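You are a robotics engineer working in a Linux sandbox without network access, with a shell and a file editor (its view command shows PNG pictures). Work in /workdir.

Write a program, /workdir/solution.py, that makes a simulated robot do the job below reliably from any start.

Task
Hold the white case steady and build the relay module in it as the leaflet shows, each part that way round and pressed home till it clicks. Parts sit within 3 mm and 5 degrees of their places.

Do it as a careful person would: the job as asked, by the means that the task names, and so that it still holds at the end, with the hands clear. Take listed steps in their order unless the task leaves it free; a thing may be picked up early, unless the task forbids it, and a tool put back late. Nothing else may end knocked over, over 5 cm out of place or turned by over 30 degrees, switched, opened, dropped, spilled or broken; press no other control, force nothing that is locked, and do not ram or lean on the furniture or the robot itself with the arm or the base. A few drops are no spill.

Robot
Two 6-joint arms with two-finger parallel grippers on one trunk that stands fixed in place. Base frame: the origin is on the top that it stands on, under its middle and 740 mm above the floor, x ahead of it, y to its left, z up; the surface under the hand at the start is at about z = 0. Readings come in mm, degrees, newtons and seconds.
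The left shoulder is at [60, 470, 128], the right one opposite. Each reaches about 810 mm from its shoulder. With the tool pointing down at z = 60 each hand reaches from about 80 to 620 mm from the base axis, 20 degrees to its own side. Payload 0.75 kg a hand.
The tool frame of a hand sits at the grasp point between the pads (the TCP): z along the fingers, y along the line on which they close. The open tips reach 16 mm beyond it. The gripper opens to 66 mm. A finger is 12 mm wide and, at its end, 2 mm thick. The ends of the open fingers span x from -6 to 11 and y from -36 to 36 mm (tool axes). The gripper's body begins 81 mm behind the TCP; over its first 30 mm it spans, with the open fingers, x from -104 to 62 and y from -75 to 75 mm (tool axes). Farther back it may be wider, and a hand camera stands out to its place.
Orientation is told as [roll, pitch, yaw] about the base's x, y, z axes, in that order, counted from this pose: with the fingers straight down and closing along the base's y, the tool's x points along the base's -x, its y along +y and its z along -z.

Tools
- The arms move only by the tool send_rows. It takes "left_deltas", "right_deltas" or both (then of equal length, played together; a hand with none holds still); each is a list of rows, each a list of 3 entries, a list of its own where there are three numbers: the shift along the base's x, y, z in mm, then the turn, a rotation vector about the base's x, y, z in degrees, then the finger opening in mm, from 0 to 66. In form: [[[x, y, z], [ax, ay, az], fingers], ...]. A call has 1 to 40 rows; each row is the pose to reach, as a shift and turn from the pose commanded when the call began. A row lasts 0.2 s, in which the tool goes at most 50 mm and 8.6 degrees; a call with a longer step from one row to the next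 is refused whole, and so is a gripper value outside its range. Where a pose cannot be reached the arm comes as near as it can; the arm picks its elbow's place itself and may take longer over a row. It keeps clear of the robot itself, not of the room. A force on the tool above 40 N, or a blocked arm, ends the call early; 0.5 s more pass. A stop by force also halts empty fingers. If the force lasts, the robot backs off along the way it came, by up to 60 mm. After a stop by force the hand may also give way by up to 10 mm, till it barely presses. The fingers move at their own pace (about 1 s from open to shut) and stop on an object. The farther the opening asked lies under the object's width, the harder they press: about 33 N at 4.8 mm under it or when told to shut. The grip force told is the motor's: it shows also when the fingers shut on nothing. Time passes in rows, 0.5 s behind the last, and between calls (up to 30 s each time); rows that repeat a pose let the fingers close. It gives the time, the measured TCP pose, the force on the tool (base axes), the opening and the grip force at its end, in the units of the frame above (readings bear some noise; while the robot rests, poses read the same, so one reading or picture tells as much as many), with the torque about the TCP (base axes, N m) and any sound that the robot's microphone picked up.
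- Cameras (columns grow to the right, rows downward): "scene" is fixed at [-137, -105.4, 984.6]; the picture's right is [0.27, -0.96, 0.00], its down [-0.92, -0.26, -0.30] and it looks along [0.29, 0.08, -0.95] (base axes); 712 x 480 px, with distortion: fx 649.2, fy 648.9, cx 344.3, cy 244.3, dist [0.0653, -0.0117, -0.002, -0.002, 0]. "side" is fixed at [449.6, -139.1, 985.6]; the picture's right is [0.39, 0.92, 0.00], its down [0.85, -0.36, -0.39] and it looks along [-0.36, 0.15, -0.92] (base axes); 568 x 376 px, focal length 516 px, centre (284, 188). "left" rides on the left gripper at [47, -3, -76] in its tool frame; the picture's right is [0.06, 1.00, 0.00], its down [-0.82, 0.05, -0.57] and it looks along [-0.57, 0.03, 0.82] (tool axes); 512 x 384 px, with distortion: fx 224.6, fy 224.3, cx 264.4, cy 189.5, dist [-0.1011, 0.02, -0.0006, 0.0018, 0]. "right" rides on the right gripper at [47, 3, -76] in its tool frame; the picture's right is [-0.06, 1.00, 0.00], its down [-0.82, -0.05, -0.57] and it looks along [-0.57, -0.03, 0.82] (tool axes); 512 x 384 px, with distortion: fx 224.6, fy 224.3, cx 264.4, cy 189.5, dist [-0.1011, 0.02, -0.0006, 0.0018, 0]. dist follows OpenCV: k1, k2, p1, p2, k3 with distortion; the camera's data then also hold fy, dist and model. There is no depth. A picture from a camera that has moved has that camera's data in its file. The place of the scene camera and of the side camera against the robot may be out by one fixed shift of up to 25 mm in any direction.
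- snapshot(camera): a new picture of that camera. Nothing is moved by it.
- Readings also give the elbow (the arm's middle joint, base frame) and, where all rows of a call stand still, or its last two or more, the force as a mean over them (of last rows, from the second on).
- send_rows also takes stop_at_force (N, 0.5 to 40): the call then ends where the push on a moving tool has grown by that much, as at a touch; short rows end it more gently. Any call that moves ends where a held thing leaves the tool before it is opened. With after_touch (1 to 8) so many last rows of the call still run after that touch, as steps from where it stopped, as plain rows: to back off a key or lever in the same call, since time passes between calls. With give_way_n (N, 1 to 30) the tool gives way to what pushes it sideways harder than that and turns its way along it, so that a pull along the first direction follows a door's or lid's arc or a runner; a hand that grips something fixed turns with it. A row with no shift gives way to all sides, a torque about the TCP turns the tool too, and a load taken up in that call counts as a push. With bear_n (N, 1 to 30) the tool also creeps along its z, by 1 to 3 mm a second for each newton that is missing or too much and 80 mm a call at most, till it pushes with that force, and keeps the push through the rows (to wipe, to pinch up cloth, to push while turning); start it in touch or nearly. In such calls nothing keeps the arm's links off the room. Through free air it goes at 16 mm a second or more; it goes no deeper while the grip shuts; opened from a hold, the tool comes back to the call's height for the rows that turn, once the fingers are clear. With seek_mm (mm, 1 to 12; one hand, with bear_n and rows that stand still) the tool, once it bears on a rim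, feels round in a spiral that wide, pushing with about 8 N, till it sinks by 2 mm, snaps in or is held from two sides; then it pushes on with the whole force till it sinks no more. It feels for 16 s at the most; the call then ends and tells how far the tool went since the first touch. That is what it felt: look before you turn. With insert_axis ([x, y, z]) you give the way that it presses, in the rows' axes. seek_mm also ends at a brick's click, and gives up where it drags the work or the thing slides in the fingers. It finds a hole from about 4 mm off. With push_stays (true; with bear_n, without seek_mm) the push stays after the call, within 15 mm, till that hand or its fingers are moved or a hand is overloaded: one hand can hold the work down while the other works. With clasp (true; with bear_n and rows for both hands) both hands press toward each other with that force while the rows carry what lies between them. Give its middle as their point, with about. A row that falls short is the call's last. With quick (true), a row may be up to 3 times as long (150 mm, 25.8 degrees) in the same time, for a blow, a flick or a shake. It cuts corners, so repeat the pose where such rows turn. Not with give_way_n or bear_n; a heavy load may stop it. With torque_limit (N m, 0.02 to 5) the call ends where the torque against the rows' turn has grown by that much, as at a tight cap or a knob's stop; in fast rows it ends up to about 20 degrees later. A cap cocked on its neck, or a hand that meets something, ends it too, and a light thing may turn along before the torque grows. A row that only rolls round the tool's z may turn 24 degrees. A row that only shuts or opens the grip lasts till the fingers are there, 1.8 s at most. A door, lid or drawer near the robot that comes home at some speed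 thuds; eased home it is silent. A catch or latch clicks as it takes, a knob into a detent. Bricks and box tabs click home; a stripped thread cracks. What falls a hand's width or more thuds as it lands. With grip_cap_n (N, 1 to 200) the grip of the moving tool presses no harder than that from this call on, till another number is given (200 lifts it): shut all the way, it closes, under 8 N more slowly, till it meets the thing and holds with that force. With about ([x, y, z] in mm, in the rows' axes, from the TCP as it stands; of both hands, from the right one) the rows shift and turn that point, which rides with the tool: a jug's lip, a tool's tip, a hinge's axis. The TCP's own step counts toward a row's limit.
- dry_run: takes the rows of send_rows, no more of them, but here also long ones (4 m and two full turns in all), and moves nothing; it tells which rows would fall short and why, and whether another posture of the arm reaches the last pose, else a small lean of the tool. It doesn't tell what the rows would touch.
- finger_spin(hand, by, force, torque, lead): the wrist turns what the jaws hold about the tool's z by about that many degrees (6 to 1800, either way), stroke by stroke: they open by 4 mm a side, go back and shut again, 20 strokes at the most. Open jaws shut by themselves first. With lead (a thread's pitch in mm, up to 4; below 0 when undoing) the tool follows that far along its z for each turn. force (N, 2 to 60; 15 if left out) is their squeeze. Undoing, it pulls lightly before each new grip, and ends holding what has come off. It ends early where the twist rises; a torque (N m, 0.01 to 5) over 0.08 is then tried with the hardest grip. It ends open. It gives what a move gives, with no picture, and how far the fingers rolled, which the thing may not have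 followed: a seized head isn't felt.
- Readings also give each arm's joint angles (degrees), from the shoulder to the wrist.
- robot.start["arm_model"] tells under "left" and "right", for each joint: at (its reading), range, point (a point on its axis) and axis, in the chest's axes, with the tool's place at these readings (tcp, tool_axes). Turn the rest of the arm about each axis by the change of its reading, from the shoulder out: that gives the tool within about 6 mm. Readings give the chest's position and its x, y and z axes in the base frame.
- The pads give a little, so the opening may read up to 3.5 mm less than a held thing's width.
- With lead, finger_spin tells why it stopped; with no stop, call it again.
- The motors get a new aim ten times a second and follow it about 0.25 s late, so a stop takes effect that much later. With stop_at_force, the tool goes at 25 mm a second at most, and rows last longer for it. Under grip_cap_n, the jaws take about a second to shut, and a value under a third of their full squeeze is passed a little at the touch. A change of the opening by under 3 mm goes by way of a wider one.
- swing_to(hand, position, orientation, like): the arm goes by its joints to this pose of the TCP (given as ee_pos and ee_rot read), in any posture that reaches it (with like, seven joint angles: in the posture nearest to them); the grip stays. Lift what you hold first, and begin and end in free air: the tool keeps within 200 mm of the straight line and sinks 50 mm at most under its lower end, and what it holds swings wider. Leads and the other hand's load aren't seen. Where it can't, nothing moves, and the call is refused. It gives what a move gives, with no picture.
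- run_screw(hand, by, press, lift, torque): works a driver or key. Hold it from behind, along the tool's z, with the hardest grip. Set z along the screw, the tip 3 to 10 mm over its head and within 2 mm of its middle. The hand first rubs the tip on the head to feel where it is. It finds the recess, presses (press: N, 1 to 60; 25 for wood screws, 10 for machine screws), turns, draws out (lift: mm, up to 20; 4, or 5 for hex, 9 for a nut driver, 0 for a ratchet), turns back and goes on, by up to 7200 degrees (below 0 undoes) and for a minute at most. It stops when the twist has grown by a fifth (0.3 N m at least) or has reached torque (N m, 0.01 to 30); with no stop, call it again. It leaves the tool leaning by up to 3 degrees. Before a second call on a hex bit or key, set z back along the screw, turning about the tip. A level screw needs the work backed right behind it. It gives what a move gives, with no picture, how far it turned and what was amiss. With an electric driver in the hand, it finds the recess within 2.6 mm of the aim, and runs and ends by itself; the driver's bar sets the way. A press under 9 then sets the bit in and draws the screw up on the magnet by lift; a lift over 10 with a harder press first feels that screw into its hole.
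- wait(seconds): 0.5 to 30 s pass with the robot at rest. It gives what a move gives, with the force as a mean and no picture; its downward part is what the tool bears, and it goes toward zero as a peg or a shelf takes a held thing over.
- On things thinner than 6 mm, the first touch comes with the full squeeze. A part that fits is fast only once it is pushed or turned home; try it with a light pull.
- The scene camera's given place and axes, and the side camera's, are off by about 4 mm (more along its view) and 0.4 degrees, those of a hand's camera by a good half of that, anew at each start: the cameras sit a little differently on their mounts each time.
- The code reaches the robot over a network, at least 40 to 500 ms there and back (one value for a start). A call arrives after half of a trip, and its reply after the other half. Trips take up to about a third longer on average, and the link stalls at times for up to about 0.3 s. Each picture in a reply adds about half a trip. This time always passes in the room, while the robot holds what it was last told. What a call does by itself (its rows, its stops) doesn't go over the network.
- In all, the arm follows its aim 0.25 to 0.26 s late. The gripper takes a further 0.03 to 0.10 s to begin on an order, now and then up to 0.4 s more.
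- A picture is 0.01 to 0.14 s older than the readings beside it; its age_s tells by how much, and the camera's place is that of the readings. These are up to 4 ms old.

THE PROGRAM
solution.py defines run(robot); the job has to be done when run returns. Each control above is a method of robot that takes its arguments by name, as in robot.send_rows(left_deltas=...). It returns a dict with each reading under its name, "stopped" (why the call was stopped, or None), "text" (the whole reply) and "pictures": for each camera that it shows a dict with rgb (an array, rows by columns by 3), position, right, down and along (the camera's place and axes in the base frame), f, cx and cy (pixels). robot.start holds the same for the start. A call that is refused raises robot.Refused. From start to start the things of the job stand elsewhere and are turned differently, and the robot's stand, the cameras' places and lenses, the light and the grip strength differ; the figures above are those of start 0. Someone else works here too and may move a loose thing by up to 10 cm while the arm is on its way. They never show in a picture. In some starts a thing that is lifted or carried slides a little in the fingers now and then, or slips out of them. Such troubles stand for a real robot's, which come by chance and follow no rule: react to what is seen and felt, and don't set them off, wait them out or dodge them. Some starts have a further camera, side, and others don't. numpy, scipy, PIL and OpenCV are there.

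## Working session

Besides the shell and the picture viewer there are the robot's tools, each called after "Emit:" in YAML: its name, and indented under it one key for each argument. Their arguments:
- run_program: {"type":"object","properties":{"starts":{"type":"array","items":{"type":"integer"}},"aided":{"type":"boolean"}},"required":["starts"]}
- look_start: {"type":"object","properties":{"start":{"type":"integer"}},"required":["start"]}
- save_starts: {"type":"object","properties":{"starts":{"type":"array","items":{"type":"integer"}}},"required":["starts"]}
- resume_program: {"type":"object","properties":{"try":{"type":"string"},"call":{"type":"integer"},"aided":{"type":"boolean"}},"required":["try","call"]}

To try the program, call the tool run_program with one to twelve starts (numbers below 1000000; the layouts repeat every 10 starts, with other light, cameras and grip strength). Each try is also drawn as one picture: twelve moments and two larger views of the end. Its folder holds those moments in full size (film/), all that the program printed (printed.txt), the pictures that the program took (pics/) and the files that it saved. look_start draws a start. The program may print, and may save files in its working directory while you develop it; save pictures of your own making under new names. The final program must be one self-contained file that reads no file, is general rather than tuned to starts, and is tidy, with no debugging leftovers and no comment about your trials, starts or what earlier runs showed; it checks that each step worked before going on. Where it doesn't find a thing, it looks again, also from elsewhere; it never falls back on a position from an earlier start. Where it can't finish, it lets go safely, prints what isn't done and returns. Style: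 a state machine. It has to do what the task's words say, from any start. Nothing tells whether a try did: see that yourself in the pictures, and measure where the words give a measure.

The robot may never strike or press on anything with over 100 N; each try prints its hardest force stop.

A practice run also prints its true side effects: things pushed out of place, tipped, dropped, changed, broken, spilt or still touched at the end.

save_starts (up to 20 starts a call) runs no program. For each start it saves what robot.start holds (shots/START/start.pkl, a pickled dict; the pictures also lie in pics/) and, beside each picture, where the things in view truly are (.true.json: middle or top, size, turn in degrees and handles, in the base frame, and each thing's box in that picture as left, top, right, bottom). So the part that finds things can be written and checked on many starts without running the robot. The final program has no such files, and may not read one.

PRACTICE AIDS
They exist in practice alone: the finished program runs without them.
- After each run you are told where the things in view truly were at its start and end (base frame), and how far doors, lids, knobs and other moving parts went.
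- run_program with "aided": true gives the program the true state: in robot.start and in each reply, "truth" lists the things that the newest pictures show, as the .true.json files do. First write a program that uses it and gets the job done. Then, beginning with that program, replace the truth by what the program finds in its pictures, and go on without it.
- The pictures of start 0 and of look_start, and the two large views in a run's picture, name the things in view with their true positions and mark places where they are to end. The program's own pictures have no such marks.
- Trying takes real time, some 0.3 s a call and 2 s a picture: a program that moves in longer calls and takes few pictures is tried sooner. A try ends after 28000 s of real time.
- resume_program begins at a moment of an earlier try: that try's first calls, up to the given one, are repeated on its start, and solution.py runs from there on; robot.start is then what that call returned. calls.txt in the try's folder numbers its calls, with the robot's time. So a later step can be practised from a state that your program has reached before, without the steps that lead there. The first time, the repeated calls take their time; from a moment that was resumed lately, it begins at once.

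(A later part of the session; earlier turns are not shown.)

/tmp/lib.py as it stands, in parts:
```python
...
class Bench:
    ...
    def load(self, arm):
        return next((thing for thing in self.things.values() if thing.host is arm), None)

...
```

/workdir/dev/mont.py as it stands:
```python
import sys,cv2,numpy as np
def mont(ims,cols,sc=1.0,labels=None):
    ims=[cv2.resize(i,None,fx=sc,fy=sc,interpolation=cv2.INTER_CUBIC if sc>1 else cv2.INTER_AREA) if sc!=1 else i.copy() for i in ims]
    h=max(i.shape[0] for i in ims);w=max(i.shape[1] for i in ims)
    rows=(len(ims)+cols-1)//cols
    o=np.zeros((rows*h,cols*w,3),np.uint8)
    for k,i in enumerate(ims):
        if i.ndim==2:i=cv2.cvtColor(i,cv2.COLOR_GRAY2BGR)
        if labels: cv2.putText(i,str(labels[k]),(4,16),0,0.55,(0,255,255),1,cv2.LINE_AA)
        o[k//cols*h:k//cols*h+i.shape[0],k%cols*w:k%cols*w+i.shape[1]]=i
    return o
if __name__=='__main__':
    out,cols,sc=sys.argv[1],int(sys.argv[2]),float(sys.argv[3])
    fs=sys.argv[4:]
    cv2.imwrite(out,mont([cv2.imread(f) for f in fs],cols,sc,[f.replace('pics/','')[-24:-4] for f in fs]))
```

```bash
cd /workdir/dev; cat mkexp.sh exp_head.py e3.py e4.py c_models.py dims.py models.py; cat dims.json; cat sh.py replay.py leads.py ld.py
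```

```text
cd /workdir; (echo "import sys"; cat src/a_geom.py src/b_solid.py dev/dims.py; echo "D.update($(cat dev/dims.json))"; cat dev/models.py dev/c_models.py src/[d-z]_*.py dev/exp_head.py "$@") > ${OUT:-solution.py}
import pickle,time,json,glob,traceback,io
np.set_printoptions(precision=1,suppress=True,linewidth=200)
Job=globals().get('Job',Worker)
class Rec:
    def __init__(s,r):s.r=r;s.start=r.start;s.log=[];s.Refused=r.Refused;s.notes=[];s.base=0;s.t0=time.time()
    def __getattr__(s,n):
        def f(**k):
            r=getattr(s.r,n)(**k);s.log.append((n,k,r))
            if s.said() not in([],['taken']):print('  !',len(s.log),s.said())
            return r
        return f
    def said(s):return [x[:260] for x in s.log[-1][2]['text'].split('\n') if not x.startswith(('left_','right_','t:','chest','left j','right j','stops so','hardest'))]
    def save(s):pickle.dump((s.start,s.log),open('log.pkl','wb'));pickle.dump(s.notes,open('notes.pkl','wb'))
def truth_pose(t):return upright(t['centre'][0],t['centre'][1],t['foot_top_z'][0],t['yaw'])
REC=None
class Pk(pickle.Pickler):
    def persistent_id(s,o):
        if o is REC:return ('robot',)
        if isinstance(o,Shape):return ('shape',next(k for k,v in SHAPES.items() if v is o))
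        if isinstance(o,Step):return ('step',STEPS_INDEX[o.name])
        if isinstance(o,type) and globals().get(o.__name__) is o and o.__module__==Shape.__module__:return ('class',o.__name__)
STEPS_INDEX={s.name:k for k,s in enumerate(STEPS)}
class Unpk(pickle.Unpickler):
    def persistent_load(s,p):return REC if p[0]=='robot' else SHAPES[p[1]] if p[0]=='shape' else STEPS[p[1]] if p[0]=='step' else globals()[p[1]]
def checkpoint(job,tag):
    n=len(REC.log)+REC.base;r,job.link.reply=job.link.reply,None
    Pk(open(f'ck_{n}.pkl','wb'),4).dump(job);job.link.reply=r;print('CK',n,f'({len(REC.log)})',tag,f'{time.time()-REC.t0:.0f}s')
def restore(run,n):
    job=Unpk(open(glob.glob(f'/workdir/runs/{run}*/ck_{n}.pkl')[0],'rb')).load();REC.base=n;job.link.reply=REC.start;job.__class__=Job;return job
_measure=Bench.measure
def measure(job,view,thing,level,guess=None):
    g=thing.pose(view.eye.arm) if guess is None else guess
    f=_measure(job,view,thing,level,guess);e=f.edges
    if VERBOSE>(guess is not None):print('   see',len(REC.log),thing.name,f'sup {f.support:.2f} n {f.count}',to_twist(inverse(g@shift(*thing.shape.middle))@f.seen@shift(*thing.shape.middle)).round(1),f'tilt {tilt_of(f.seen):.1f} z {f.seen[2,3]:.1f}')
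    call=max([i for i,x in enumerate(REC.log) if x[0]=='snapshot' and x[1]['camera']==view.eye.source],default=-1)
    if e is not None:REC.notes.append(dict(call=call,name=thing.name,kind=thing.kind,pose=f.pose,guess=inverse(view.pose)@g,held=isinstance(thing.host,Arm),cam=view.given,mount=view.eye.arm and view.eye.arm.mount,given_mount=view.eye.arm and view.eye.arm.given_mount,support=f.support,a=view.project(apply(f.pose,e.points-e.halves*.5)).astype('f4'),b=view.project(apply(f.pose,e.points+e.halves*.5)).astype('f4'),w=e.weight.astype('f2')))
    return f
Bench.measure=measure
_rate=Bench.rate
def rate(job,view,thing,guess):
    f=_rate(job,view,thing,guess)
    if VERBOSE:print(f'   rate {len(REC.log)} {view.eye.source} {thing.name} q {f.quality:.2f} sup {f.support:.2f} at',f.seen[:3,3].round(0),f'{yaw_of(f.seen):.0f} tilt {tilt_of(f.seen):.1f}')
    return f
Bench.rate=rate
VERBOSE=1
def from_truth(job,T):
    n=0
    for t in T:
        k=t['name'].split()[-1]
        if k in('case','board','hood','leaflet'):job.things[k].place=truth_pose(t)
        if k=='display':job.tray.place=truth_pose(t)@shift(-67,30,-5)
        if k=='plug':job.plugs[n].place=truth_pose(t);n+=1
    job.things['rails'].place=job.things['board'].place@shift(z=-12)
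def report(job):
    print(' chart',job.chart.errors[:12],job.chart.errors[24:],[(t.name,*[round(float(x)) for x in(*t.place[:2,3],yaw_of(t.place))]) for t in job.known() if t.host is None and t.kind!='rails'])
def run(robot):
    global REC
    REC=r=Rec(robot)
    try:main(r)
    except Exception:traceback.print_exc(limit=-4,file=sys.stdout)
    finally:r.save()
def press_log(job,arm,step,part,n=16,inc=2.,off=np.eye(4),limit=28):
    hand=arm;axis=job.case.pose(hand)[:3,:3]@step.axis;c0=job.link.clicks;f0=arm.force.copy()
    gap=job.offset(arm,step,part)[0];out=[]
    for k in range(n+int(step.depth/2)):
        gap-=inc
        arm.aim_at(arm.aim_for(job.case.pose(hand)@off@inverse(job.case.pose(hand))@job.aligned(arm,step,part,gap),0.5),free=False,rest=2)
        g,ac,tu=job.offset(arm,step,part)
        out.append(f'{g:.1f}({norm(ac):.1f}){-(arm.force-f0)@axis:.0f}N'+'*'*(job.link.clicks>c0))
        if job.link.clicks>c0 or REC.log[-1][2]['stopped'] or -(arm.force-f0)@axis>limit:break
    print('  push',' '.join(out))
    v=job.look(arm);job.track(v,job.case,STEADY);job.watch(v,part);print('after',*job.offset(arm,step,part))
    return job.link.clicks>c0
def get_ready(job,step,part):
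    score,grasp,hold=job.plan(step,part);print('plan',step.name,score,desc(grasp),desc(hold))
    arm,other=job.arms[step.hand],job.arms[OTHER[step.hand]]
    if hold is not None:
        job.free_case();job.go(arm,REST_POSES[arm.hand]);job.hold_case(other,hold);checkpoint(job,'held')
    if step.kind in('board','hood','plug'):job.rehearse(arm,step,grasp);checkpoint(job,'rehearsed')
    job.pick(arm,part,grasp);checkpoint(job,'picked')
    job.line_up(arm,step,part);checkpoint(job,'lined')
    return arm
def finish(job,arm,step,part):
    arm.aim_at(arm.aim_for(arm.pose),free=False)
    part.put(job.case,step.home);job.let_go(arm,GRIPS[part.kind]);job.done.append(step.name)
    v=job.look(arm);job.track(v,job.case,NEAR);f=job.measure(v,part,CLOSE);report(job);checkpoint(job,'done '+step.name)
def begin(r):
    job=Job(r);job.done=[]
    for a in job.arms.values():
        job.go(a,REST_POSES[a.hand]);print(job.calibrate(a),to_twist(inverse(a.given_mount)@a.mount))
    V=job.overviews();job.find_leaflet(V)
    for k in('tray','case','board','hood'):job.find(job.things[k],V);report(job)
    job.things['rails'].place=job.things['board'].place@shift(z=-12)
    checkpoint(job,'surveyed');return job
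def part_for(job,step):
    if step.name in job.things:return job.things[step.name]
    if any(p.place is None for p in job.plugs):
        job.go(job.arms['right'],REST_POSES['right']);V=job.overviews()
        for p in job.plugs:job.find(p,V)
        report(job);checkpoint(job,'plugs')
    return max([t for t in job.things.values() if t.kind=='plug' and t.host is None],key=lambda t:job.plan(step,t)[0])
def steps(job,n=99):
    for step in [s for s in STEPS if s.name not in job.done][:n]:
        part=part_for(job,step);arm=get_ready(job,step,part)
        job.look(job.holder);ok=job.press(arm,step,part);job.look(job.holder);v=job.look(arm);job.keep_in_sight(v,step);job.watch(v,part);print('after',*job.offset(arm,step,part))
        if not ok:return
        finish(job,arm,step,part)
def main(r):steps(begin(r))
def desc(G):
    return f"y{yaw_of(G@FINGERS_DOWN):.0f}p{np.degrees(np.arcsin(G[:3,2]@(turn(z=yaw_of(G@FINGERS_DOWN))[:3,0])))*-1:.0f}" if G is not None else '-'
def main(r):
    job=restore('022',438);step=STEPS[10];arm=job.arms['right'];part=job.load(arm);h=job.holder
    p0=h.pose
    for f in (12,22,30):
        h.aim_at(h.aim_to_push(p0,np.array([0,0,-f*1.])),speed=4,rest=2,free=False);print('hold',f,step_between(p0,h.pose),h.force)
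    job.track(job.look(arm),job.case,NEAR);arm.settle(job.aligned(arm,step,part,10),.4,job.case.pose(arm)[:3,1]);C0=job.case.pose(arm)
    axis=C0[:3,:3]@step.axis;c=job.link.clicks;goal=job.aligned(arm,step,part,2)
    arm.slide(goal,speed=3,free=False);print(*job.offset(arm,step,part))
    for f in (1,2,3,4,5,6,7,8,10,12,14):
        arm.aim_at(arm.aim_to_push(goal,f*axis),speed=4,rest=2,free=False)
        job.keep_in_sight(job.look(arm),step)
        print('push',f,*job.offset(arm,step,part),'case',to_twist(inverse(C0)@job.case.pose(arm)),'holder',step_between(p0,h.pose),arm.force,h.force)
        if job.link.clicks>c or norm(step_between(goal,arm.pose)[:3])>7:break
SHAPES={k:Shape(pieces(k,D),5 if k in('board','case','hood','tray') else 3.5) for k in 'case board hood tray orange blue converter radio fuse display plug leaflet'.split()}
def finger_shapes(gap):
    P=pieces('fingers',{**D,'gap':gap});return Shape(P[::2]),Shape(P[1::2])
D=dict(
 pcb_t=1.6,pcb_x=76.5,pcb_y=42.5,cham=11.,
 s_z=9.6,sl0=-72.5,sl1=-2.,sl_y=16.,rp0=-62.7,rpp=17.1,rp_w=4.85,rp_l=11.3,
 sr0=18.,sr1=71.5,sr_y=17.5,c_x=28.,c_w=5.9,c_l=13.3,r_x=47.3,r_w=2.6,r_l=14.,f_x=64.2,f_w=3.6,f_l=8.,p_z=3.,
 hs_x=7.5,hs_w=7.,hs_y=20.,hs_z=32.,hs_c=2.,fin=1.6,
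 h_x0=-36.,h_x1=36.,h_w=13.5,h_y0=29.,h_y1=42.5,h_z=15.,hp_w=10.,hp_z0=4.,hp_z1=12.,hp_y=34.,
 case_x=80.,case_y=46.,in_x=77.,in_y=43.,ear_x=102.,ear_y=12.,floor=2.,rib_z=6.,rib_x=71.,rib_y=3.,led_y0=37.,led_y1=43.,led_x=77.,key=10.,hole_x=91.,hole_r=3.,
 hood_x=76.5,hood_y=28.,hood_z=48.,b0=-72.,b1=-55.5,v0=-45.,v1=-8.6,vy=0.,vp=4.,vw=.8,w0=20.8,w1=53.5,wy=10.,wz=42.,
 tray_x=100.,tray_y=52.,tray_z=12.,
 rel_w=6.35,rel_l=14.5,rel_h=32.,rel_f=7.,rel_fw=4.5,rel_fl=11.,
 con_w=8.,con_l=16.,con_h=29.,con_f=7.,con_fw=5.5,con_fl=13.,con_lw=5.5,con_ll=13.,
 rad_w=6.5,rad_l=16.,rad_h=33.,rad_f=7.,rad_fw=2.2,rad_fl=13.5,rad_lw=5.,rad_l0=-15.,rad_l1=4.,rad_d=10.,rad_r=3.,
 fus_w=6.,fus_l=11.,fus_h=28.,fus_f=7.,fus_fw=3.2,fus_fl=7.6,
 dis_x=26.,dis_y=19.,dis_h=19.,dis_f=7.,dis_fx=16.,dis_fy=9.5,sc_x=21.,sc_y0=-3.,sc_y1=15.,bt_x=14.,bt_y=-11.,bt_r=3.5,
 pl_w=11.,pl_h=13.,pl_b=-13.,pl_m=5.,pl_n=13.,pl_nw=9.5,pl_z0=2.5,pl_z1=10.5,pl_sy=-7.,pl_sp=5.,pl_sr=1.7,pl_hw=1.6,pl_h0=3.5,pl_h1=8.,
 gap=66.,f_y0=0.,fa_x=7.5,fa_z=16.,fb_x=-4.,fb_z=14.,f_t=2.,fc_x=-22.,fc_y=4.,fd_x=21.,fd_y=4.,fe_x=21.,fe_y=38.,
 b_z=8.,so_z=12.4,ho_z=9.6,di_x=36.,di_y=0.,di_z=50.6,pg_y=47.3,pg_z=16.2,
 t_r0=-72.,t_rp=48.,t_ry=30.,t_my=-30.,t_rad=-75.,t_con=-31.,t_fus=7.,t_dis=67.,t_z=5.,
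)
def pocket_block(x0,x1,hy,z0,z1,zf,pockets,colour,floor=None):
    out=[];x=x0
    for cx,w,l in pockets:
        out+=[box(x,cx-w,-hy,hy,z0,z1,colour),box(cx-w,cx+w,l,hy,z0,z1,colour),box(cx-w,cx+w,-hy,-l,z0,z1,colour),box(cx-w,cx+w,-l,l,0.1,zf,floor or colour)];x=cx+w
    return out+[box(x,x1,-hy,hy,z0,z1,colour)]
def pieces(name,D):
    class d:pass
    d.__dict__;d=type('d',(),D)
    if name=='board':
        X,Y,c,t=d.pcb_x,d.pcb_y,d.cham,d.pcb_t
        P=[prism([(-X,-Y),(X,-Y),(X,Y),(-X+c,Y),(-X,Y-c)],0,t,'pcb')]
        P+=pocket_block(d.sl0,d.sl1,d.sl_y,t,d.s_z,d.p_z,[(d.rp0+k*d.rpp,d.rp_w,d.rp_l) for k in range(4)],'socket')
        P+=pocket_block(d.sr0,d.sr1,d.sr_y,t,d.s_z,d.p_z,[(d.c_x,d.c_w,d.c_l),(d.r_x,d.r_w,d.r_l),(d.f_x,d.f_w,d.f_l)],'socket')
        P+=[box(d.hs_x-d.hs_c,d.hs_x+d.hs_c,-d.hs_y,d.hs_y,t,d.hs_z,'fins')]
        for y in np.linspace(-d.hs_y+d.fin/2,d.hs_y-d.fin/2,8):P+=[box(d.hs_x-d.hs_w,d.hs_x+d.hs_w,y-d.fin/2,y+d.fin/2,t,d.hs_z,'fins')]
        for x in (d.h_x0,d.h_x1):
            for s in (-1,1):
                P+=[box(x-d.h_w,x+d.h_w,s*d.h_y0,s*d.hp_y,t,d.h_z,'header'),
                    box(x-d.h_w,x+d.h_w,s*d.hp_y,s*d.h_y1,d.hp_z1,d.h_z,'header'),box(x-d.h_w,x+d.h_w,s*d.hp_y,s*d.h_y1,t,d.hp_z0,'header'),
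                    box(x-d.h_w,x-d.hp_w,s*d.hp_y,s*d.h_y1,d.hp_z0,d.hp_z1,'header'),box(x+d.h_w,x+d.hp_w,s*d.hp_y,s*d.h_y1,d.hp_z0,d.hp_z1,'header')]
        return P
    if name=='case':
        X,Y,x,y=d.case_x,d.case_y,d.in_x,d.in_y
        P=[box(-x,x,-y,y,0,d.floor,'white'),box(-d.rib_x,d.rib_x,-d.rib_y,d.rib_y,d.floor,d.rib_z,'white')]
        for s in(-1,1):
            P+=[box(-X,X,s*y,s*Y,0,14,'white'),box(s*x,s*X,-y,y,0,14,'white'),box(s*X,s*d.ear_x,-d.ear_y,d.ear_y,0,14,'white'),dot(s*d.hole_x,0,d.hole_r,14,'hole'),box(-d.led_x,d.led_x,s*d.led_y0,s*d.led_y1,d.floor,d.rib_z,'white')]
        return P+[prism([(-x,y),(-x,y-d.key),(-x+d.key,y)],d.floor,14,'key')]
    if name=='hood':
        X,Y,Z=d.hood_x,d.hood_y,d.hood_z
        P=pocket_block(-X,X,Y,0,Z,d.wz,[((d.w0+d.w1)/2,(d.w1-d.w0)/2,d.wy)],'hood')
        return P+[patch(d.b0,d.b1,-Y+.1,Y-.1,Z,'band')]+[patch(d.v0,d.v1,d.vy+k*d.vp-d.vw,d.vy+k*d.vp+d.vw,Z,'ink') for k in range(6)]
    if name[:3]=='tip':return pieces('fingers',{**D,'gap':float(name[3:])})[::2]
    if name=='roots':return pieces('fingers',D)[1::2]
    if name=='fingers':
        P=[]
        for s in(-1,1):
            g=d.gap/2+d.f_y0
            R=lambda r:[(x,s*(g+y),z) for x,y,z in r]
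            P+=[loft(R([(d.fa_x,0,d.fa_z),(d.fb_x,0,d.fb_z),(d.fb_x,d.f_t,d.fb_z),(d.fa_x,d.f_t,d.fa_z)]),R([(d.fd_x,d.fd_y,-52),(d.fc_x,d.fc_y,-52),(-15,d.fe_y,-52),(d.fe_x,d.fe_y,-52)]),'finger')]
            P+=[loft(*[R([(x,y,z) for x,z in[(-25,-50),(18,-40),(27,-48),(29,-60),(20,-80),(-25,-80)]]) for y in(6,45)],'finger')]
        return P
    if name=='leaflet':return [loft([(-210,-96,0),(210,-96,0),(210,45,265),(-210,45,265)],[(-210,-94,0),(210,-94,0),(210,47,265),(-210,47,265)],'white')]
    if name=='tray':return [box(-d.tray_x,d.tray_x,-d.tray_y,d.tray_y,0,d.tray_z,'tray')]
    def part(k,c):
        g=lambda n:D[k+'_'+n]
        return [box(-g('w'),g('w'),-g('l'),g('l'),g('f'),g('h'),c),box(-g('fw'),g('fw'),-g('fl'),g('fl'),0,g('f'),'black')]
    if name in('orange','blue'):return part('rel',name)
    if name=='fuse':return part('fus','yellow')
    if name=='converter':return part('con','silver')+[patch(-d.con_lw,d.con_lw,-d.con_ll,d.con_ll,d.con_h,'label')]
    if name=='radio':return part('rad','red')+[patch(-d.rad_lw,d.rad_lw,d.rad_l0,d.rad_l1,d.rad_h,'label'),dot(0,d.rad_d,d.rad_r,d.rad_h+.5,'gold')]
    if name=='display':
        return [box(-d.dis_x,d.dis_x,-d.dis_y,d.dis_y,d.dis_f,d.dis_h,'black'),box(-d.dis_fx,d.dis_fx,-d.dis_fy,d.dis_fy,0,d.dis_f,'black'),patch(-d.sc_x,d.sc_x,d.sc_y0,d.sc_y1,d.dis_h,'screen')]+[dot(k*d.bt_x,d.bt_y,d.bt_r,d.dis_h+.5,'label') for k in(-1,0,1)]
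    if name=='plug':
        return [box(-d.pl_w,d.pl_w,d.pl_b,d.pl_m,0,d.pl_h,'plug'),box(-d.pl_nw,d.pl_nw,d.pl_m,d.pl_n,d.pl_z0,d.pl_z1,'plug')]+[dot(k*d.pl_sp,d.pl_sy,d.pl_sr,d.pl_h,'screw') for k in(-1.5,-.5,.5,1.5)]+[box(k*d.pl_sp-d.pl_hw,k*d.pl_sp+d.pl_hw,d.pl_b-.05,d.pl_b,d.pl_h0,d.pl_h1,'hole') for k in(-1.5,-.5,.5,1.5)]
def layout(name,D):
    d=type('d',(),D)
    if name=='kit':
        return [('tray',shift())]+[(c,shift(d.t_r0+k*d.t_rp,d.t_ry,d.t_z)) for k,c in enumerate(('orange','blue','blue','orange'))]+[(n,shift(x,d.t_my,d.t_z)) for n,x in(('radio',d.t_rad),('converter',d.t_con),('fuse',d.t_fus),('display',d.t_dis))]
    if name[:4]=='unit':
        seq=[('orange',-63),('blue',-46),('blue',-29),('orange',-12),('converter',27),('fuse',63),('radio',46)]
        L=[('case',shift()),('board',shift(z=d.b_z))]+[(n,shift(x,0,d.so_z)) for n,x in seq]+[('hood',shift(z=d.ho_z)),('display',shift(d.di_x,d.di_y,d.di_z))]
        L+=[('plug',upright(x,s*d.pg_y,d.pg_z,90+90*s)) for s in(-1,1) for x in(-36,36)]
        return L[:int(name[4:])+1]
    return [(name,shift())]
{"pcb_t": 1.6, "pcb_x": 76.5, "pcb_y": 42.5, "cham": 12.024, "s_z": 10.181, "sl0": -72.233, "sl1": -1.658, "sl_y": 15.961, "rp0": -63, "rpp": 17, "rp_w": 4.5, "rp_l": 10.8, "sr0": 16.375, "sr1": 71.049, "sr_y": 17.999, "c_x": 27, "c_w": 5.539, "c_l": 12.963, "r_x": 46, "r_w": 2.627, "r_l": 14.1, "f_x": 63, "f_w": 3.397, "f_l": 8.082, "p_z": 1.7, "hs_x": 5.9, "hs_w": 6.954, "hs_y": 19.959, "hs_z": 31.67, "hs_c": 2.053, "fin": 1.182, "h_x0": -36, "h_x1": 36, "h_w": 12.9, "h_y0": 28.594, "h_y1": 42.537, "h_z": 20.47, "hp_w": 10.191, "hp_z0": 11.374, "hp_z1": 17.962, "hp_y": 34.0, "case_x": 80.0, "case_y": 46.0, "in_x": 77.0, "in_y": 42.495, "ear_x": 102.0, "ear_y": 11.955, "floor": 2.518, "rib_z": 7.375,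 "rib_x": 70.173, "rib_y": 2.835, "led_y0": 37.225, "led_y1": 42.5, "led_x": 77.444, "key": 10.878, "hole_x": 91.045, "hole_r": 2.901, "hood_x": 76.5, "hood_y": 28.0, "hood_z": 48.0, "b0": -72.156, "b1": -55.908, "v0": -45.794, "v1": -9.484, "vy": 0.065, "vp": 4.027, "vw": 0.947, "w0": 19.8, "w1": 52.532, "wy": 9.658, "wz": 40.069, "tray_x": 100, "tray_y": 55, "tray_z": 12, "rel_w": 6.25, "rel_l": 14.4, "rel_h": 31.5, "rel_f": 7.0, "rel_fw": 4.1, "rel_fl": 10.4, "con_w": 7.9, "con_l": 15.9, "con_h": 28.5, "con_f": 7.0, "con_fw": 5.5, "con_fl": 13.0, "con_lw": 6, "con_ll": 14, "rad_w": 5.924, "rad_l": 15.755, "rad_h": 31.5, "rad_f": 7.0, "rad_fw": 2.2, "rad_fl": 13.5, "rad_lw": 5.632, "rad_l0": -14.852, "rad_l1": 4.79, "rad_d": 10.311, "rad_r": 2.955, "fus_w": 5.971, "fus_l": 10.946, "fus_h": 27.5, "fus_f": 7.0, "fus_fw": 3.2, "fus_fl": 7.6, "dis_x": 25.58, "dis_y": 18.987, "dis_h": 19.051, "dis_f": 7.0, "dis_fx": 16.0, "dis_fy": 9.5, "sc_x": 20.987, "sc_y0": -3.172, "sc_y1": 15.005, "bt_x": 13.967, "bt_y": -11.03, "bt_r": 3.504, "pl_w": 11.0, "pl_h": 12.76, "pl_b": -12.935, "pl_m": 4.796, "pl_n": 12.875, "pl_nw": 9.625, "pl_z0": 2.973, "pl_z1": 9.838, "pl_sy": -6.308, "pl_sp": 5.136, "pl_sr": 1.869, "pl_hw": 1.6, "pl_h0": 3.5, "pl_h1": 8.0, "gap": 66.0, "f_y0": 0, "fa_x": 8.424, "fa_z": 15.754, "fb_x": -1.795, "fb_z": 16.212, "f_t": 0.9, "fc_x": -25.44, "fc_y": 6.316, "fd_x": 21.0, "fd_y": 4.0, "fe_x": 21.557, "fe_y": 31.592, "t_r0": -71.2, "t_rp": 48, "t_ry": 30, "t_my": -30, "t_rad": -75, "t_con": -31, "t_fus": 7, "t_dis": 67, "t_z": 5.0, "so_z": 12.7}"""python sh.py run call... : overlays of the fits made in those pictures"""
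from ld import *
import os
def sh(run,calls,sc=1.5,cols=3,crop=None,lines=True,out='a',gamma=.75):
    d=sorted(glob.glob(f'/workdir/runs/{run}*'))[0];s,l=pickle.load(open(d+'/log.pkl','rb'));N=pickle.load(open(d+'/notes.pkl','rb'));ims=[]
    for c in calls:
        o=cv2.resize((255*(bgr(pic(l,c-1))/255)**gamma).astype(np.uint8),None,fx=sc,fy=sc,interpolation=cv2.INTER_CUBIC)
        for n in N:
            if n.get('call')==c-1 and lines:
                for p,q,w in zip(n['a'],n['b'],n['w']):cv2.line(o,tuple(np.round(((p+.5)*sc-.5)*16).astype(int)),tuple(np.round(((q+.5)*sc-.5)*16).astype(int)),(0,255,255) if w>.45 else (0,0,255),1,cv2.LINE_AA,4)
        if crop:o=o[int(crop[1]*sc):int(crop[3]*sc),int(crop[0]*sc):int(crop[2]*sc)]
        ims.append(o)
    cv2.imwrite(f'/workdir/v/{out}.png',mont(ims,cols,1,calls))
if __name__=='__main__':
    kw=dict(a.split('=') for a in sys.argv[2:] if '=' in a)
    sh(sys.argv[1],[int(a) for a in sys.argv[2:] if '=' not in a],**{k:eval(v) for k,v in kw.items()})
"""offline: job+view at a snapshot call of a run"""
import pickle,glob,json,time,sys
exec(open('/tmp/lib.py').read())
from mont import mont
class Fake:
    def __init__(s,start):s.start=start;s.Refused=Exception;s.log=[];s.notes=[];s.base=0;s.t0=time.time()
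def logof(run):return pickle.load(open(sorted(glob.glob(f'/workdir/runs/{run}*'))[0]+'/log.pkl','rb'))
def at(run,call,ck):
    global REC
    s,l=logof(run);REC=r=Fake(s);job=restore(*ck)
    for n,k,rep in l[:call]:
        if 'left_ee_pos' in rep:
            for a in job.arms.values():a.read(rep)
    if l[call-1][0]!='snapshot':return job,None
    r.snapshot=lambda camera:l[call-1][2]
    cam=l[call-1][1]['camera']
    if cam in HANDS:return job,job.look(job.arms[cam])
    v=job.snapshot(cam);v.eye=Eye(job.chart,cam,v.given);return job,v
def draw(view,fits,sc=1.5,gamma=.75):
    o=cv2.resize((255*(view.rgb[...,::-1]/255)**gamma).astype(np.uint8),None,fx=sc,fy=sc,interpolation=cv2.INTER_CUBIC)
    for f in fits:
        e=f.edges
        if e is None:continue
        a=view.project(apply(f.pose,e.points-e.halves*.5));b=view.project(apply(f.pose,e.points+e.halves*.5))
        for p,q,w in zip(a,b,e.weight):cv2.line(o,tuple(np.round(((p+.5)*sc-.5)*16).astype(int)),tuple(np.round(((q+.5)*sc-.5)*16).astype(int)),(0,255,255) if w>.45 else (0,0,255),1,cv2.LINE_AA,4)
    return o
exec(open('replay.py').read())
def table(run,ck,a,b,hand='right'):
    s,l=logof(run);job,_=at(run,0,ck);arm=job.arms[hand];aim=arm.aim;np.set_printoptions(precision=2,suppress=True,linewidth=200,floatmode='fixed',sign='+')
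    for i,(n,k,r) in enumerate(l[:b]):
        q0,p0=arm.reading.copy(),arm.read_pose
        if 'left_ee_pos' in r:arm.read(r)
        if n=='snapshot' and k['camera']==hand:arm.stands_at(View(r['pictures'][hand]).given@inverse(arm.given_mount))
        if n=='send_rows' and hand+'_deltas' in k:
            x=k[hand+'_deltas'][-1];aim=stepped(aim,np.r_[x[0],x[1]])
            if 'is now the measured' in r['text']:aim=arm.read_pose
        if i>=a-1:
            qa=arm.solve(aim)
            print(i+1,n[:4],len(k.get(hand+'_deltas',[])),'moved',arm.reading-q0,'lead',qa-arm.reading,'dp',step_between(p0,arm.read_pose)[:3].round(1),arm.force.round(0))
    print(arm.reading,arm.band())
if __name__=='__main__' or 1:table(sys.argv[1],(sys.argv[2],int(sys.argv[3])),int(sys.argv[4]),int(sys.argv[5]),*sys.argv[6:])
import pickle,glob,sys,cv2,numpy as np
from mont import mont
def load(run):
    d=glob.glob(f'/workdir/runs/{run:03d}_*')[0] if isinstance(run,int) else run
    return pickle.load(open(d+'/log.pkl','rb'))
def pic(l,i): 
    return list(l[i][2]['pictures'].values())[0]
def bgr(p): return p['rgb'][...,::-1].copy()
```

```bash
cd /workdir; cat runs/023*/printed.txt | cut -c1-330 | head -80; ls runs/023*/ runs/023*/film; cat runs/023*/calls.txt | tail -20
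```

```text
hold 12 [-0.5  1.  -0.1  0.4  0.2  0.5] [ 0.  -5.7 16.7]
hold 22 [-1.6  3.8 -2.1  1.2  1.5  0.9] [  0.9 -11.5  27.7]
hold 30 [-2.5  6.  -4.1  2.2  1.6  0.9] [  5.  -20.4  29.4]
   see 4 case sup 0.79 n 146 [-5.1  3.  -0.5  0.   0.1  0.8] tilt 0.5 z -1.8
  ! 9 ['heard: pop']
  ! 10 ['heard: snap']
7.635055660131954 [-1.1  0.  -0.1] [-0.2 -0.   0.4]
   see 12 case sup 0.84 n 206 [-0.5 -0.1  0.1  0.1  0.1 -0. ] tilt 0.3 z -1.7
push 1 7.19923789602953 [-0.6  0.  -0. ] [-0.5 -0.2  0.6] case [-0.5 -0.1  0.1  0.1  0.1 -0. ] holder [-2.8  6.3 -4.2  2.6  1.5  0.7] [ -8.2 -13.1   3.6] [  5.1 -18.   31.1]
runs/023_start16/:
calls.txt
film
film.png
log.pkl
notes.pkl
pics
printed.txt
solution.py

runs/023_start16/film:
00_482s.png
01_509s.png
02_509s.png
03_537s.png
04_537s.png
05_575s.png
06_575s.png
07_605s.png
08_605s.png
09_637s.png
10_637s.png
11_671s.png
431 644.8 s snapshot
432 648.3 s send_rows
433 650.1 s send_rows
434 650.2 s snapshot
435 652.1 s send_rows
436 653.1 s send_rows
437 654.5 s send_rows
438 654.6 s snapshot
439 657.0 s send_rows
440 659.0 s send_rows
441 660.8 s send_rows
442 660.9 s snapshot
443 662.4 s send_rows
444 663.4 s send_rows
445 664.4 s send_rows
446 665.4 s send_rows
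447 666.8 s send_rows
448 669.2 s send_rows
449 670.8 s send_rows
450 670.8 s snapshot
```

View /workdir/start0/pics/000_scene.png

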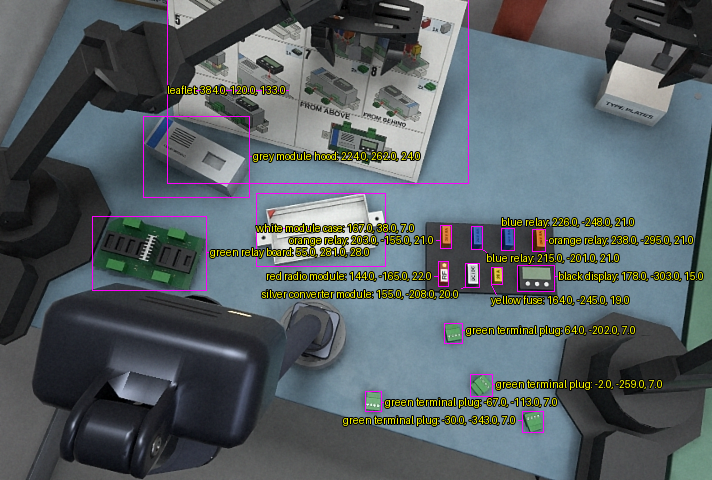

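```bash
cd /workdir/dev; OUT=/tmp/lib.py sh mkexp.sh; python sh.py 023 4 12 sc=1.5 cols=2; python - <<'E'
from ld import *
s,l=load(23)
for i,(n,k,r) in enumerate(l):
    print(i+1,n,len(k.get('right_deltas',[])),len(k.get('left_deltas',[])),r.get('right_ee_pos'),r.get('left_ee_pos'),r.get('right_opening'),r.get('left_opening'),r.get('heard'),r.get('right_contact_force'))
print(l[8][2]['text'])
s,l=load(22)
for i,(n,k,r) in enumerate(l):
    if r.get('heard'):print(i+1,n,len(k.get('right_deltas',[])),len(k.get('left_deltas',[])),r.get('right_ee_pos'),r.get('left_ee_pos'),r.get('right_opening'),r.get('left_opening'),r.get('heard'),r.get('right_contact_force'))
E
cat ../runs/022*/printed.txt | cut -c1-200 | tail -40
```

```text
1 send_rows 0 9 [119.9, 37.2, 38.8] [143.0, 115.9, 32.5] 20.9 23.6 None [0.3, -1.7, 1.6]
2 send_rows 0 7 [119.7, 37.1, 38.3] [142.2, 118.5, 30.4] 20.9 23.6 None [0.3, -1.0, 1.5]
3 send_rows 0 6 [119.3, 36.8, 37.8] [141.5, 120.7, 28.2] 20.9 23.6 None [0.1, -2.1, 0.8]
4 snapshot 0 0 None None None None None None
5 send_rows 3 0 [121.1, 42.1, 38.4] [141.4, 120.7, 28.2] 20.9 23.6 None [-2.7, -11.3, -0.5]
6 send_rows 2 0 [121.1, 44.1, 40.1] [141.4, 120.8, 28.2] 20.9 23.6 None [-2.7, -13.5, -1.1]
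7 send_rows 2 0 [122.3, 43.6, 40.0] [141.4, 120.8, 28.2] 20.9 23.6 None [-1.3, -1.2, 1.3]
8 send_rows 2 0 [121.6, 41.7, 37.2] [141.4, 120.8, 28.2] 20.9 23.6 None [-0.7, -4.2, 0.3]
9 send_rows 4 0 [121.4, 44.9, 40.6] [141.3, 120.9, 28.1] 20.9 23.6 pop [-0.4, -8.1, -3.2]
10 send_rows 9 0 [123.3, 45.1, 38.7] [141.3, 121.0, 28.1] 20.9 23.5 snap [-4.3, -15.4, 3.0]
11 send_rows 5 0 [123.6, 45.3, 38.8] [141.3, 121.0, 28.1] 20.9 23.5 None [-7.6, -12.6, 3.8]
12 snapshot 0 0 None None None None None None
t: 666.8
left_ee_pos: [141.3, 120.9, 28.1]
left_ee_rot: [-3.2, -52.2, -62.4]
left_contact_force: [5.4, -18.6, 29.4]
left_wrist_torque: [-0.74, -0.87, 0.02]
left_opening: 23.6
left_finger_force: 28.9
left_joint angles: [84.9, 4.0, 0.0, 151.4, 30.4, -29.6, -13.1]
left_elbow: [67.2, 390.0, 423.0]
right_ee_pos: [121.4, 44.9, 40.6]
right_ee_rot: [-1.0, 0.0, 20.8]
right_contact_force: [-0.4, -8.1, -3.2]
right_wrist_torque: [0.24, -0.05, 0.01]
right_opening: 20.9
right_finger_force: 29.0
right_joint angles: [83.4, 38.7, 0.0, 67.7, -0.5, 74.5, 62.7]
right_elbow: [87.1, -237.9, 325.0]
right joints allow a turn about the tool's z of: [110.0, -230.0]
chest position: [0.2, 0.2, 128.1]
chest axes: [[1.0, 0.0, 0.0002], [0.0, 1.0, 0.0001], [-0.0002, -0.0001, 1.0]]
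heard: pop
8 send_rows 0 5 [220.0, -60.0, 23.9] [174.8, 18.4, 60.3] 23.6 55.3 snap [-0.5, 4.9, 0.6]
44 send_rows 6 0 [203.3, -8.6, 80.2] [143.0, 115.5, 32.6] 37.1 23.6 snap [2.1, 3.6, 2.2]
86 send_rows 23 0 [213.4, 31.8, 39.3] [145.2, 116.3, 32.0] 20.9 0.0 pop [1.8, 8.0, 1.6]
   rate 57 side plug 3 q 0.46 sup 0.54 at [   5. -302.   -0.] -82 tilt 0.6
   rate 57 side plug 3 q 0.62 sup 0.71 at [   4. -302.   -1.] 14 tilt 0.8
   rate 57 side plug 3 q 0.50 sup 0.59 at [ -46. -247.   -2.] -158 tilt 0.2
   rate 57 side plug 3 q 0.52 sup 0.62 at [ -46. -246.   -1.] -76 tilt 0.1
   rate 59 right plug 3 q 0.83 sup 0.92 at [ -45. -247.    1.] 83 tilt 0.5
   rate 59 right plug 3 q 0.80 sup 0.91 at [   6. -301.    3.] 81 tilt 0.6
   rate 59 right plug 3 q 0.49 sup 0.60 at [   6. -301.    1.] -88 tilt 0.3
   rate 59 scene plug 4 q 0.75 sup 0.87 at [   2. -300.   -0.] 79 tilt 0.2
   rate 59 scene plug 4 q 0.67 sup 0.81 at [   2. -300.   -0.] -93 tilt 0.3
   rate 59 scene plug 4 q 0.48 sup 0.69 at [  -1. -302.   -1.] 172 tilt 0.4
   rate 59 side plug 4 q 0.81 sup 0.92 at [   4. -301.   -1.] 90 tilt 0.7
   rate 59 side plug 4 q 0.59 sup 0.66 at [   5. -300.   -1.] 6 tilt 1.5
   rate 61 right plug 4 q 0.82 sup 0.92 at [   6. -300.    4.] 84 tilt 0.7
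   rate 61 right plug 4 q 0.39 sup 0.51 at [   7. -301.    1.] -163 tilt 0.5
   rate 61 right plug 4 q 0.25 sup 0.34 at [   9. -300.    3.] -52 tilt 0.2
 chart [-1.1 -0.1  0.8  0.1  3.  -2.3  0.6  0.3  0.1  1.  -1.1 -3. ] [-5.  11.5 -2.2] [('case', 182, 32, -67), ('tray', 235, -235, -87), ('leaflet', 440, -8, -97), ('plug 1', 38, -226, -55), ('plug 2'
CK 417 (61) plugs 214s
plan front plug 1 13.170093896483735 y90p-0 -
   rate 63 right case q 0.68 sup 0.82 at [181.  32.  -1.] -67 tilt 0.8
   see 65 case sup 0.81 n 353 [ 0.2 -0.1  0.3 -0.1 -0.2 -0.1] tilt 0.9 z -0.6
CK 421 (65) rehearsed 234s
   rate 67 right plug 1 q 0.84 sup 0.92 at [  40. -226.    1.] -56 tilt 1.9
   see 69 plug 1 sup 0.86 n 110 [-0.1  0.3 -1.4  0.5  0.1  0.2] tilt 1.4 z -0.9
   see 75 plug 1 sup 0.72 n 98 [ 0.  -0.2  0.  -0.1 -0.  -0. ] tilt 1.5 z 46.9
CK 431 (75) picked 254s
   see 78 plug 1 sup 0.71 n 98 [-0.  0.  0.  0. -0.  0.] tilt 1.8 z 5.3
   see 78 case sup 0.69 n 153 [-0.7  0.2 -0.8  0.   0.2  0.1] tilt 0.8 z -1.4
  offset 14.6 [  3.6   0.  -10.1] [-0.2 -1.2  0.2]
   see 82 plug 1 sup 0.68 n 98 [-0.  0.  0.  0. -0. -0.] tilt 0.4 z 15.4
   see 82 case sup 0.83 n 175 [0.1 0.  0.2 0.2 0.2 0.2] tilt 0.5 z -1.3
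  offset 11.0 [0.2 0.  0.1] [ 0.2 -0.1  0. ]
CK 438 (82) lined 270s
  press 8 7.1958160549697965 [-0.5  0.  -1.6] [-0.3 -0.3  0.2] [ -3.9 -16.7  -0.9] [0.4 1.4 4.3]
  press 18 -37.69350749200048 [21.1  0.  -1.8] [ 4.1 -2.6  0.3] [-14.  -16.3   0.1] [11.1  5.1  5.1]
  ! 86 ['heard: pop', 'stopped in row 7 (left hand): the held thing left the tool; the commanded pose is now the measured one']
  press 26 -75.88142266023338 [42.9  0.   0.8] [ 7.5 -3.6 -2.7] [1.8 8.  1.6] [-1.3 -1.7  1.2]
  pressed -264.71499639183867 [123.8   0.   25. ] [20.8 -9.6 -7.4] [ -8.3 -13.8  -0.8] [0.1 0.8 0.9]
   see 90 case sup 0.00 n 0 [ 0. -0. -0. -0. -0.  0.] tilt 0.5 z -1.3
   see 90 plug 1 sup 0.71 n 99 [ 0.  -0.1 -0.1 -0.  -0.   0. ] tilt 22.5 z 38.2
after -264.71499639183867 [123.8   0.   25. ] [20.8 -9.6 -7.4]
```

View /workdir/v/a.png

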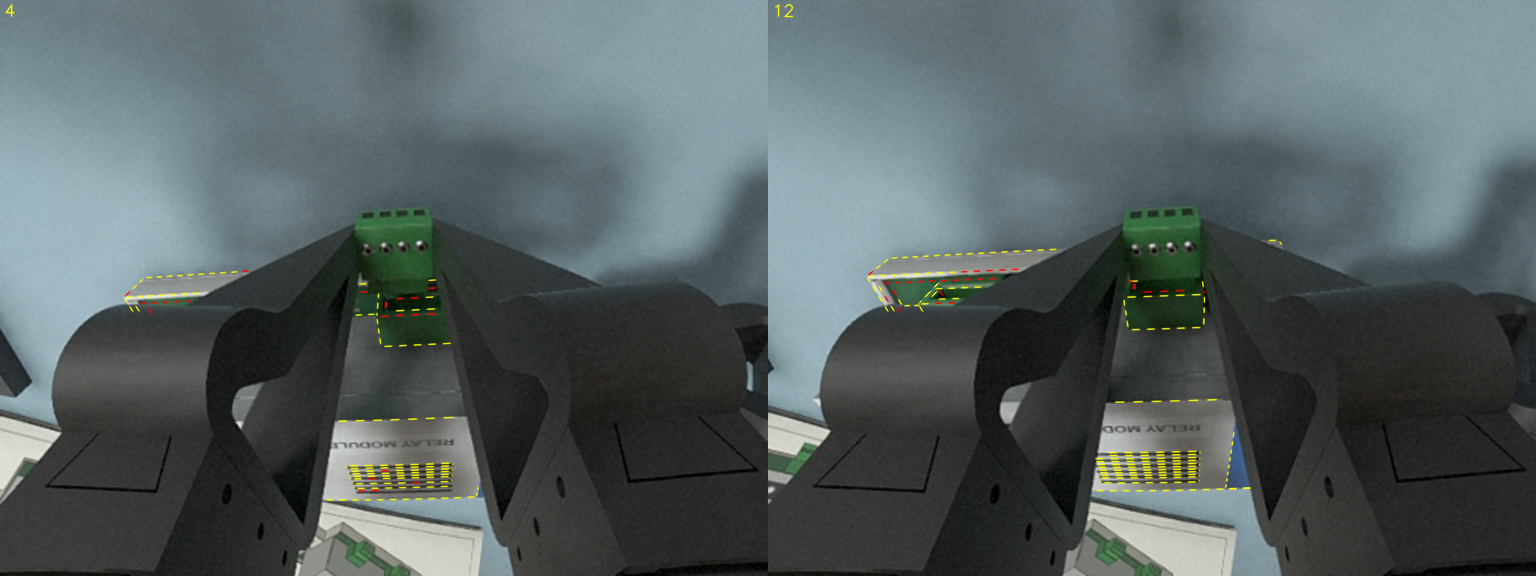

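```bash
cd /workdir/dev; python - <<'E'
from ld import *
s,l=load(22)
for i,(n,k,r) in enumerate(l):
    if i>=81 and n!='snapshot':print(i+1,len(k.get('right_deltas',[])),'R',r.get('right_ee_pos'),r.get('right_ee_rot'),r.get('right_opening'),r.get('right_contact_force'),'L',r.get('left_ee_pos'),r.get('left_ee_rot'),r.get('left_opening'),r.get('left_contact_force'),r.get('left_wrist_torque'),r.get('heard'))
E
cat ../shots/16/pics/*scene.true.json | head -c 1500; ls ../runs/022*/film; ls ../v
```

```text
84 7 R [123.3, 40.0, 37.6] [-1.5, 0.5, 20.1] 20.9 [-3.9, -16.7, -0.9] L [143.3, 114.8, 32.7] [-3.1, -55.1, -63.3] 23.6 [0.4, 1.4, 4.3] [0.01, 0.04, -0.05] None
85 19 R [171.2, 37.3, 37.1] [-3.6, -4.0, 20.2] 20.9 [-14.0, -16.3, 0.1] L [155.2, 117.9, 33.3] [-5.7, -55.1, -57.9] 27.5 [11.1, 5.1, 5.1] [0.01, -0.06, 0.43] None
86 23 R [213.4, 31.8, 39.3] [-4.3, -7.6, 17.4] 20.9 [1.8, 8.0, 1.6] L [145.2, 116.3, 32.0] [-3.2, -55.1, -63.0] 0.0 [-1.3, -1.7, 1.2] [0.26, 0.19, -0.03] pop
87 36 R [339.3, -6.2, 51.2] [-10.2, -20.4, 14.1] 20.9 [-1.8, -4.0, -1.6] L [146.2, 117.0, 32.0] [-3.1, -55.1, -62.9] 0.0 [0.0, -0.4, 0.4] [0.21, 0.07, 0.0] None
88 3 R [412.9, 29.7, 60.9] [-8.8, -21.4, 13.6] 20.9 [-7.4, -10.3, -0.5] L [146.6, 116.8, 32.2] [-3.1, -55.1, -62.8] 0.0 [1.0, 1.5, 0.3] [0.02, 0.03, -0.08] None
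{"time_s": 0.0, "things": [{"name": "white module case", "centre": [187.0, 30.0, 7.0], "size": [204.0, 92.0, 14.0], "yaw": -67.0, "tilt": 0, "foot_top_z": [0.0, 14.0], "box": [289, 171, 423, 247]}, {"name": "green relay board", "centre": [-15.0, 231.0, 28.0], "size": [153.0, 85.0, 32.0], "yaw": -110.0, "tilt": 0, "foot_top_z": [12.0, 44.0], "box": [133, 256, 251, 357]}, {"name": "orange relay", "centre": [266.0, -163.0, 21.0], "size": [13.0, 29.0, 32.0], "yaw": -88.0, "tilt": 0, "foot_top_z": [5.0, 37.0], "box": [485, 175, 500, 199]}, {"name": "blue relay", "centre": [269.0, -259.0, 21.0], "size": [13.0, 29.0, 32.0], "yaw": -88.0, "tilt": 0, "foot_top_z": [5.0, 37.0], "box": [548, 188, 563, 212]}, {"name": "blue relay", "centre": [267.0, -211.0, 21.0], "size": [13.0, 29.0, 32.0], "yaw": -88.0, "tilt": 0, "foot_top_z": [5.0, 37.0], "box": [516, 182, 531, 206]}, {"name": "orange relay", "centre": [270.0, -307.0, 21.0], "size": [13.0, 29.0, 32.0], "yaw": -88.0, "tilt": 0, "foot_top_z": [5.0, 37.0], "box": [579, 195, 596, 219]}, {"name": "silver converter module", "centre": [207.0, -205.0, 20.0], "size": [16.0, 32.0, 29.0], "yaw": -88.0, "tilt": 0, "foot_top_z": [5.0, 34.0], "box": [503, 218, 520, 243]}, {"name": "red radio module", "centre": [206.0, -161.0, 22.0], "size": [13.0, 32.0, 34.0], "yaw": -88.0, "tilt": 0, "foot_top_z": [5.0, 39.0], "box": [475, 211, 490, 237]}, {"name": "yellow fuse", "centre": [208.0, -243.0, 19.0], "size": [12.0, 22.0, 28.0], "yaw": -88.0, "tilt": 000_431s.png
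01_455s.png
02_479s.png
03_479s.png
04_506s.png
05_533s.png
06_561s.png
07_590s.png
08_629s.png
09_629s.png
10_663s.png
11_684s.png
a.png
b.png
```

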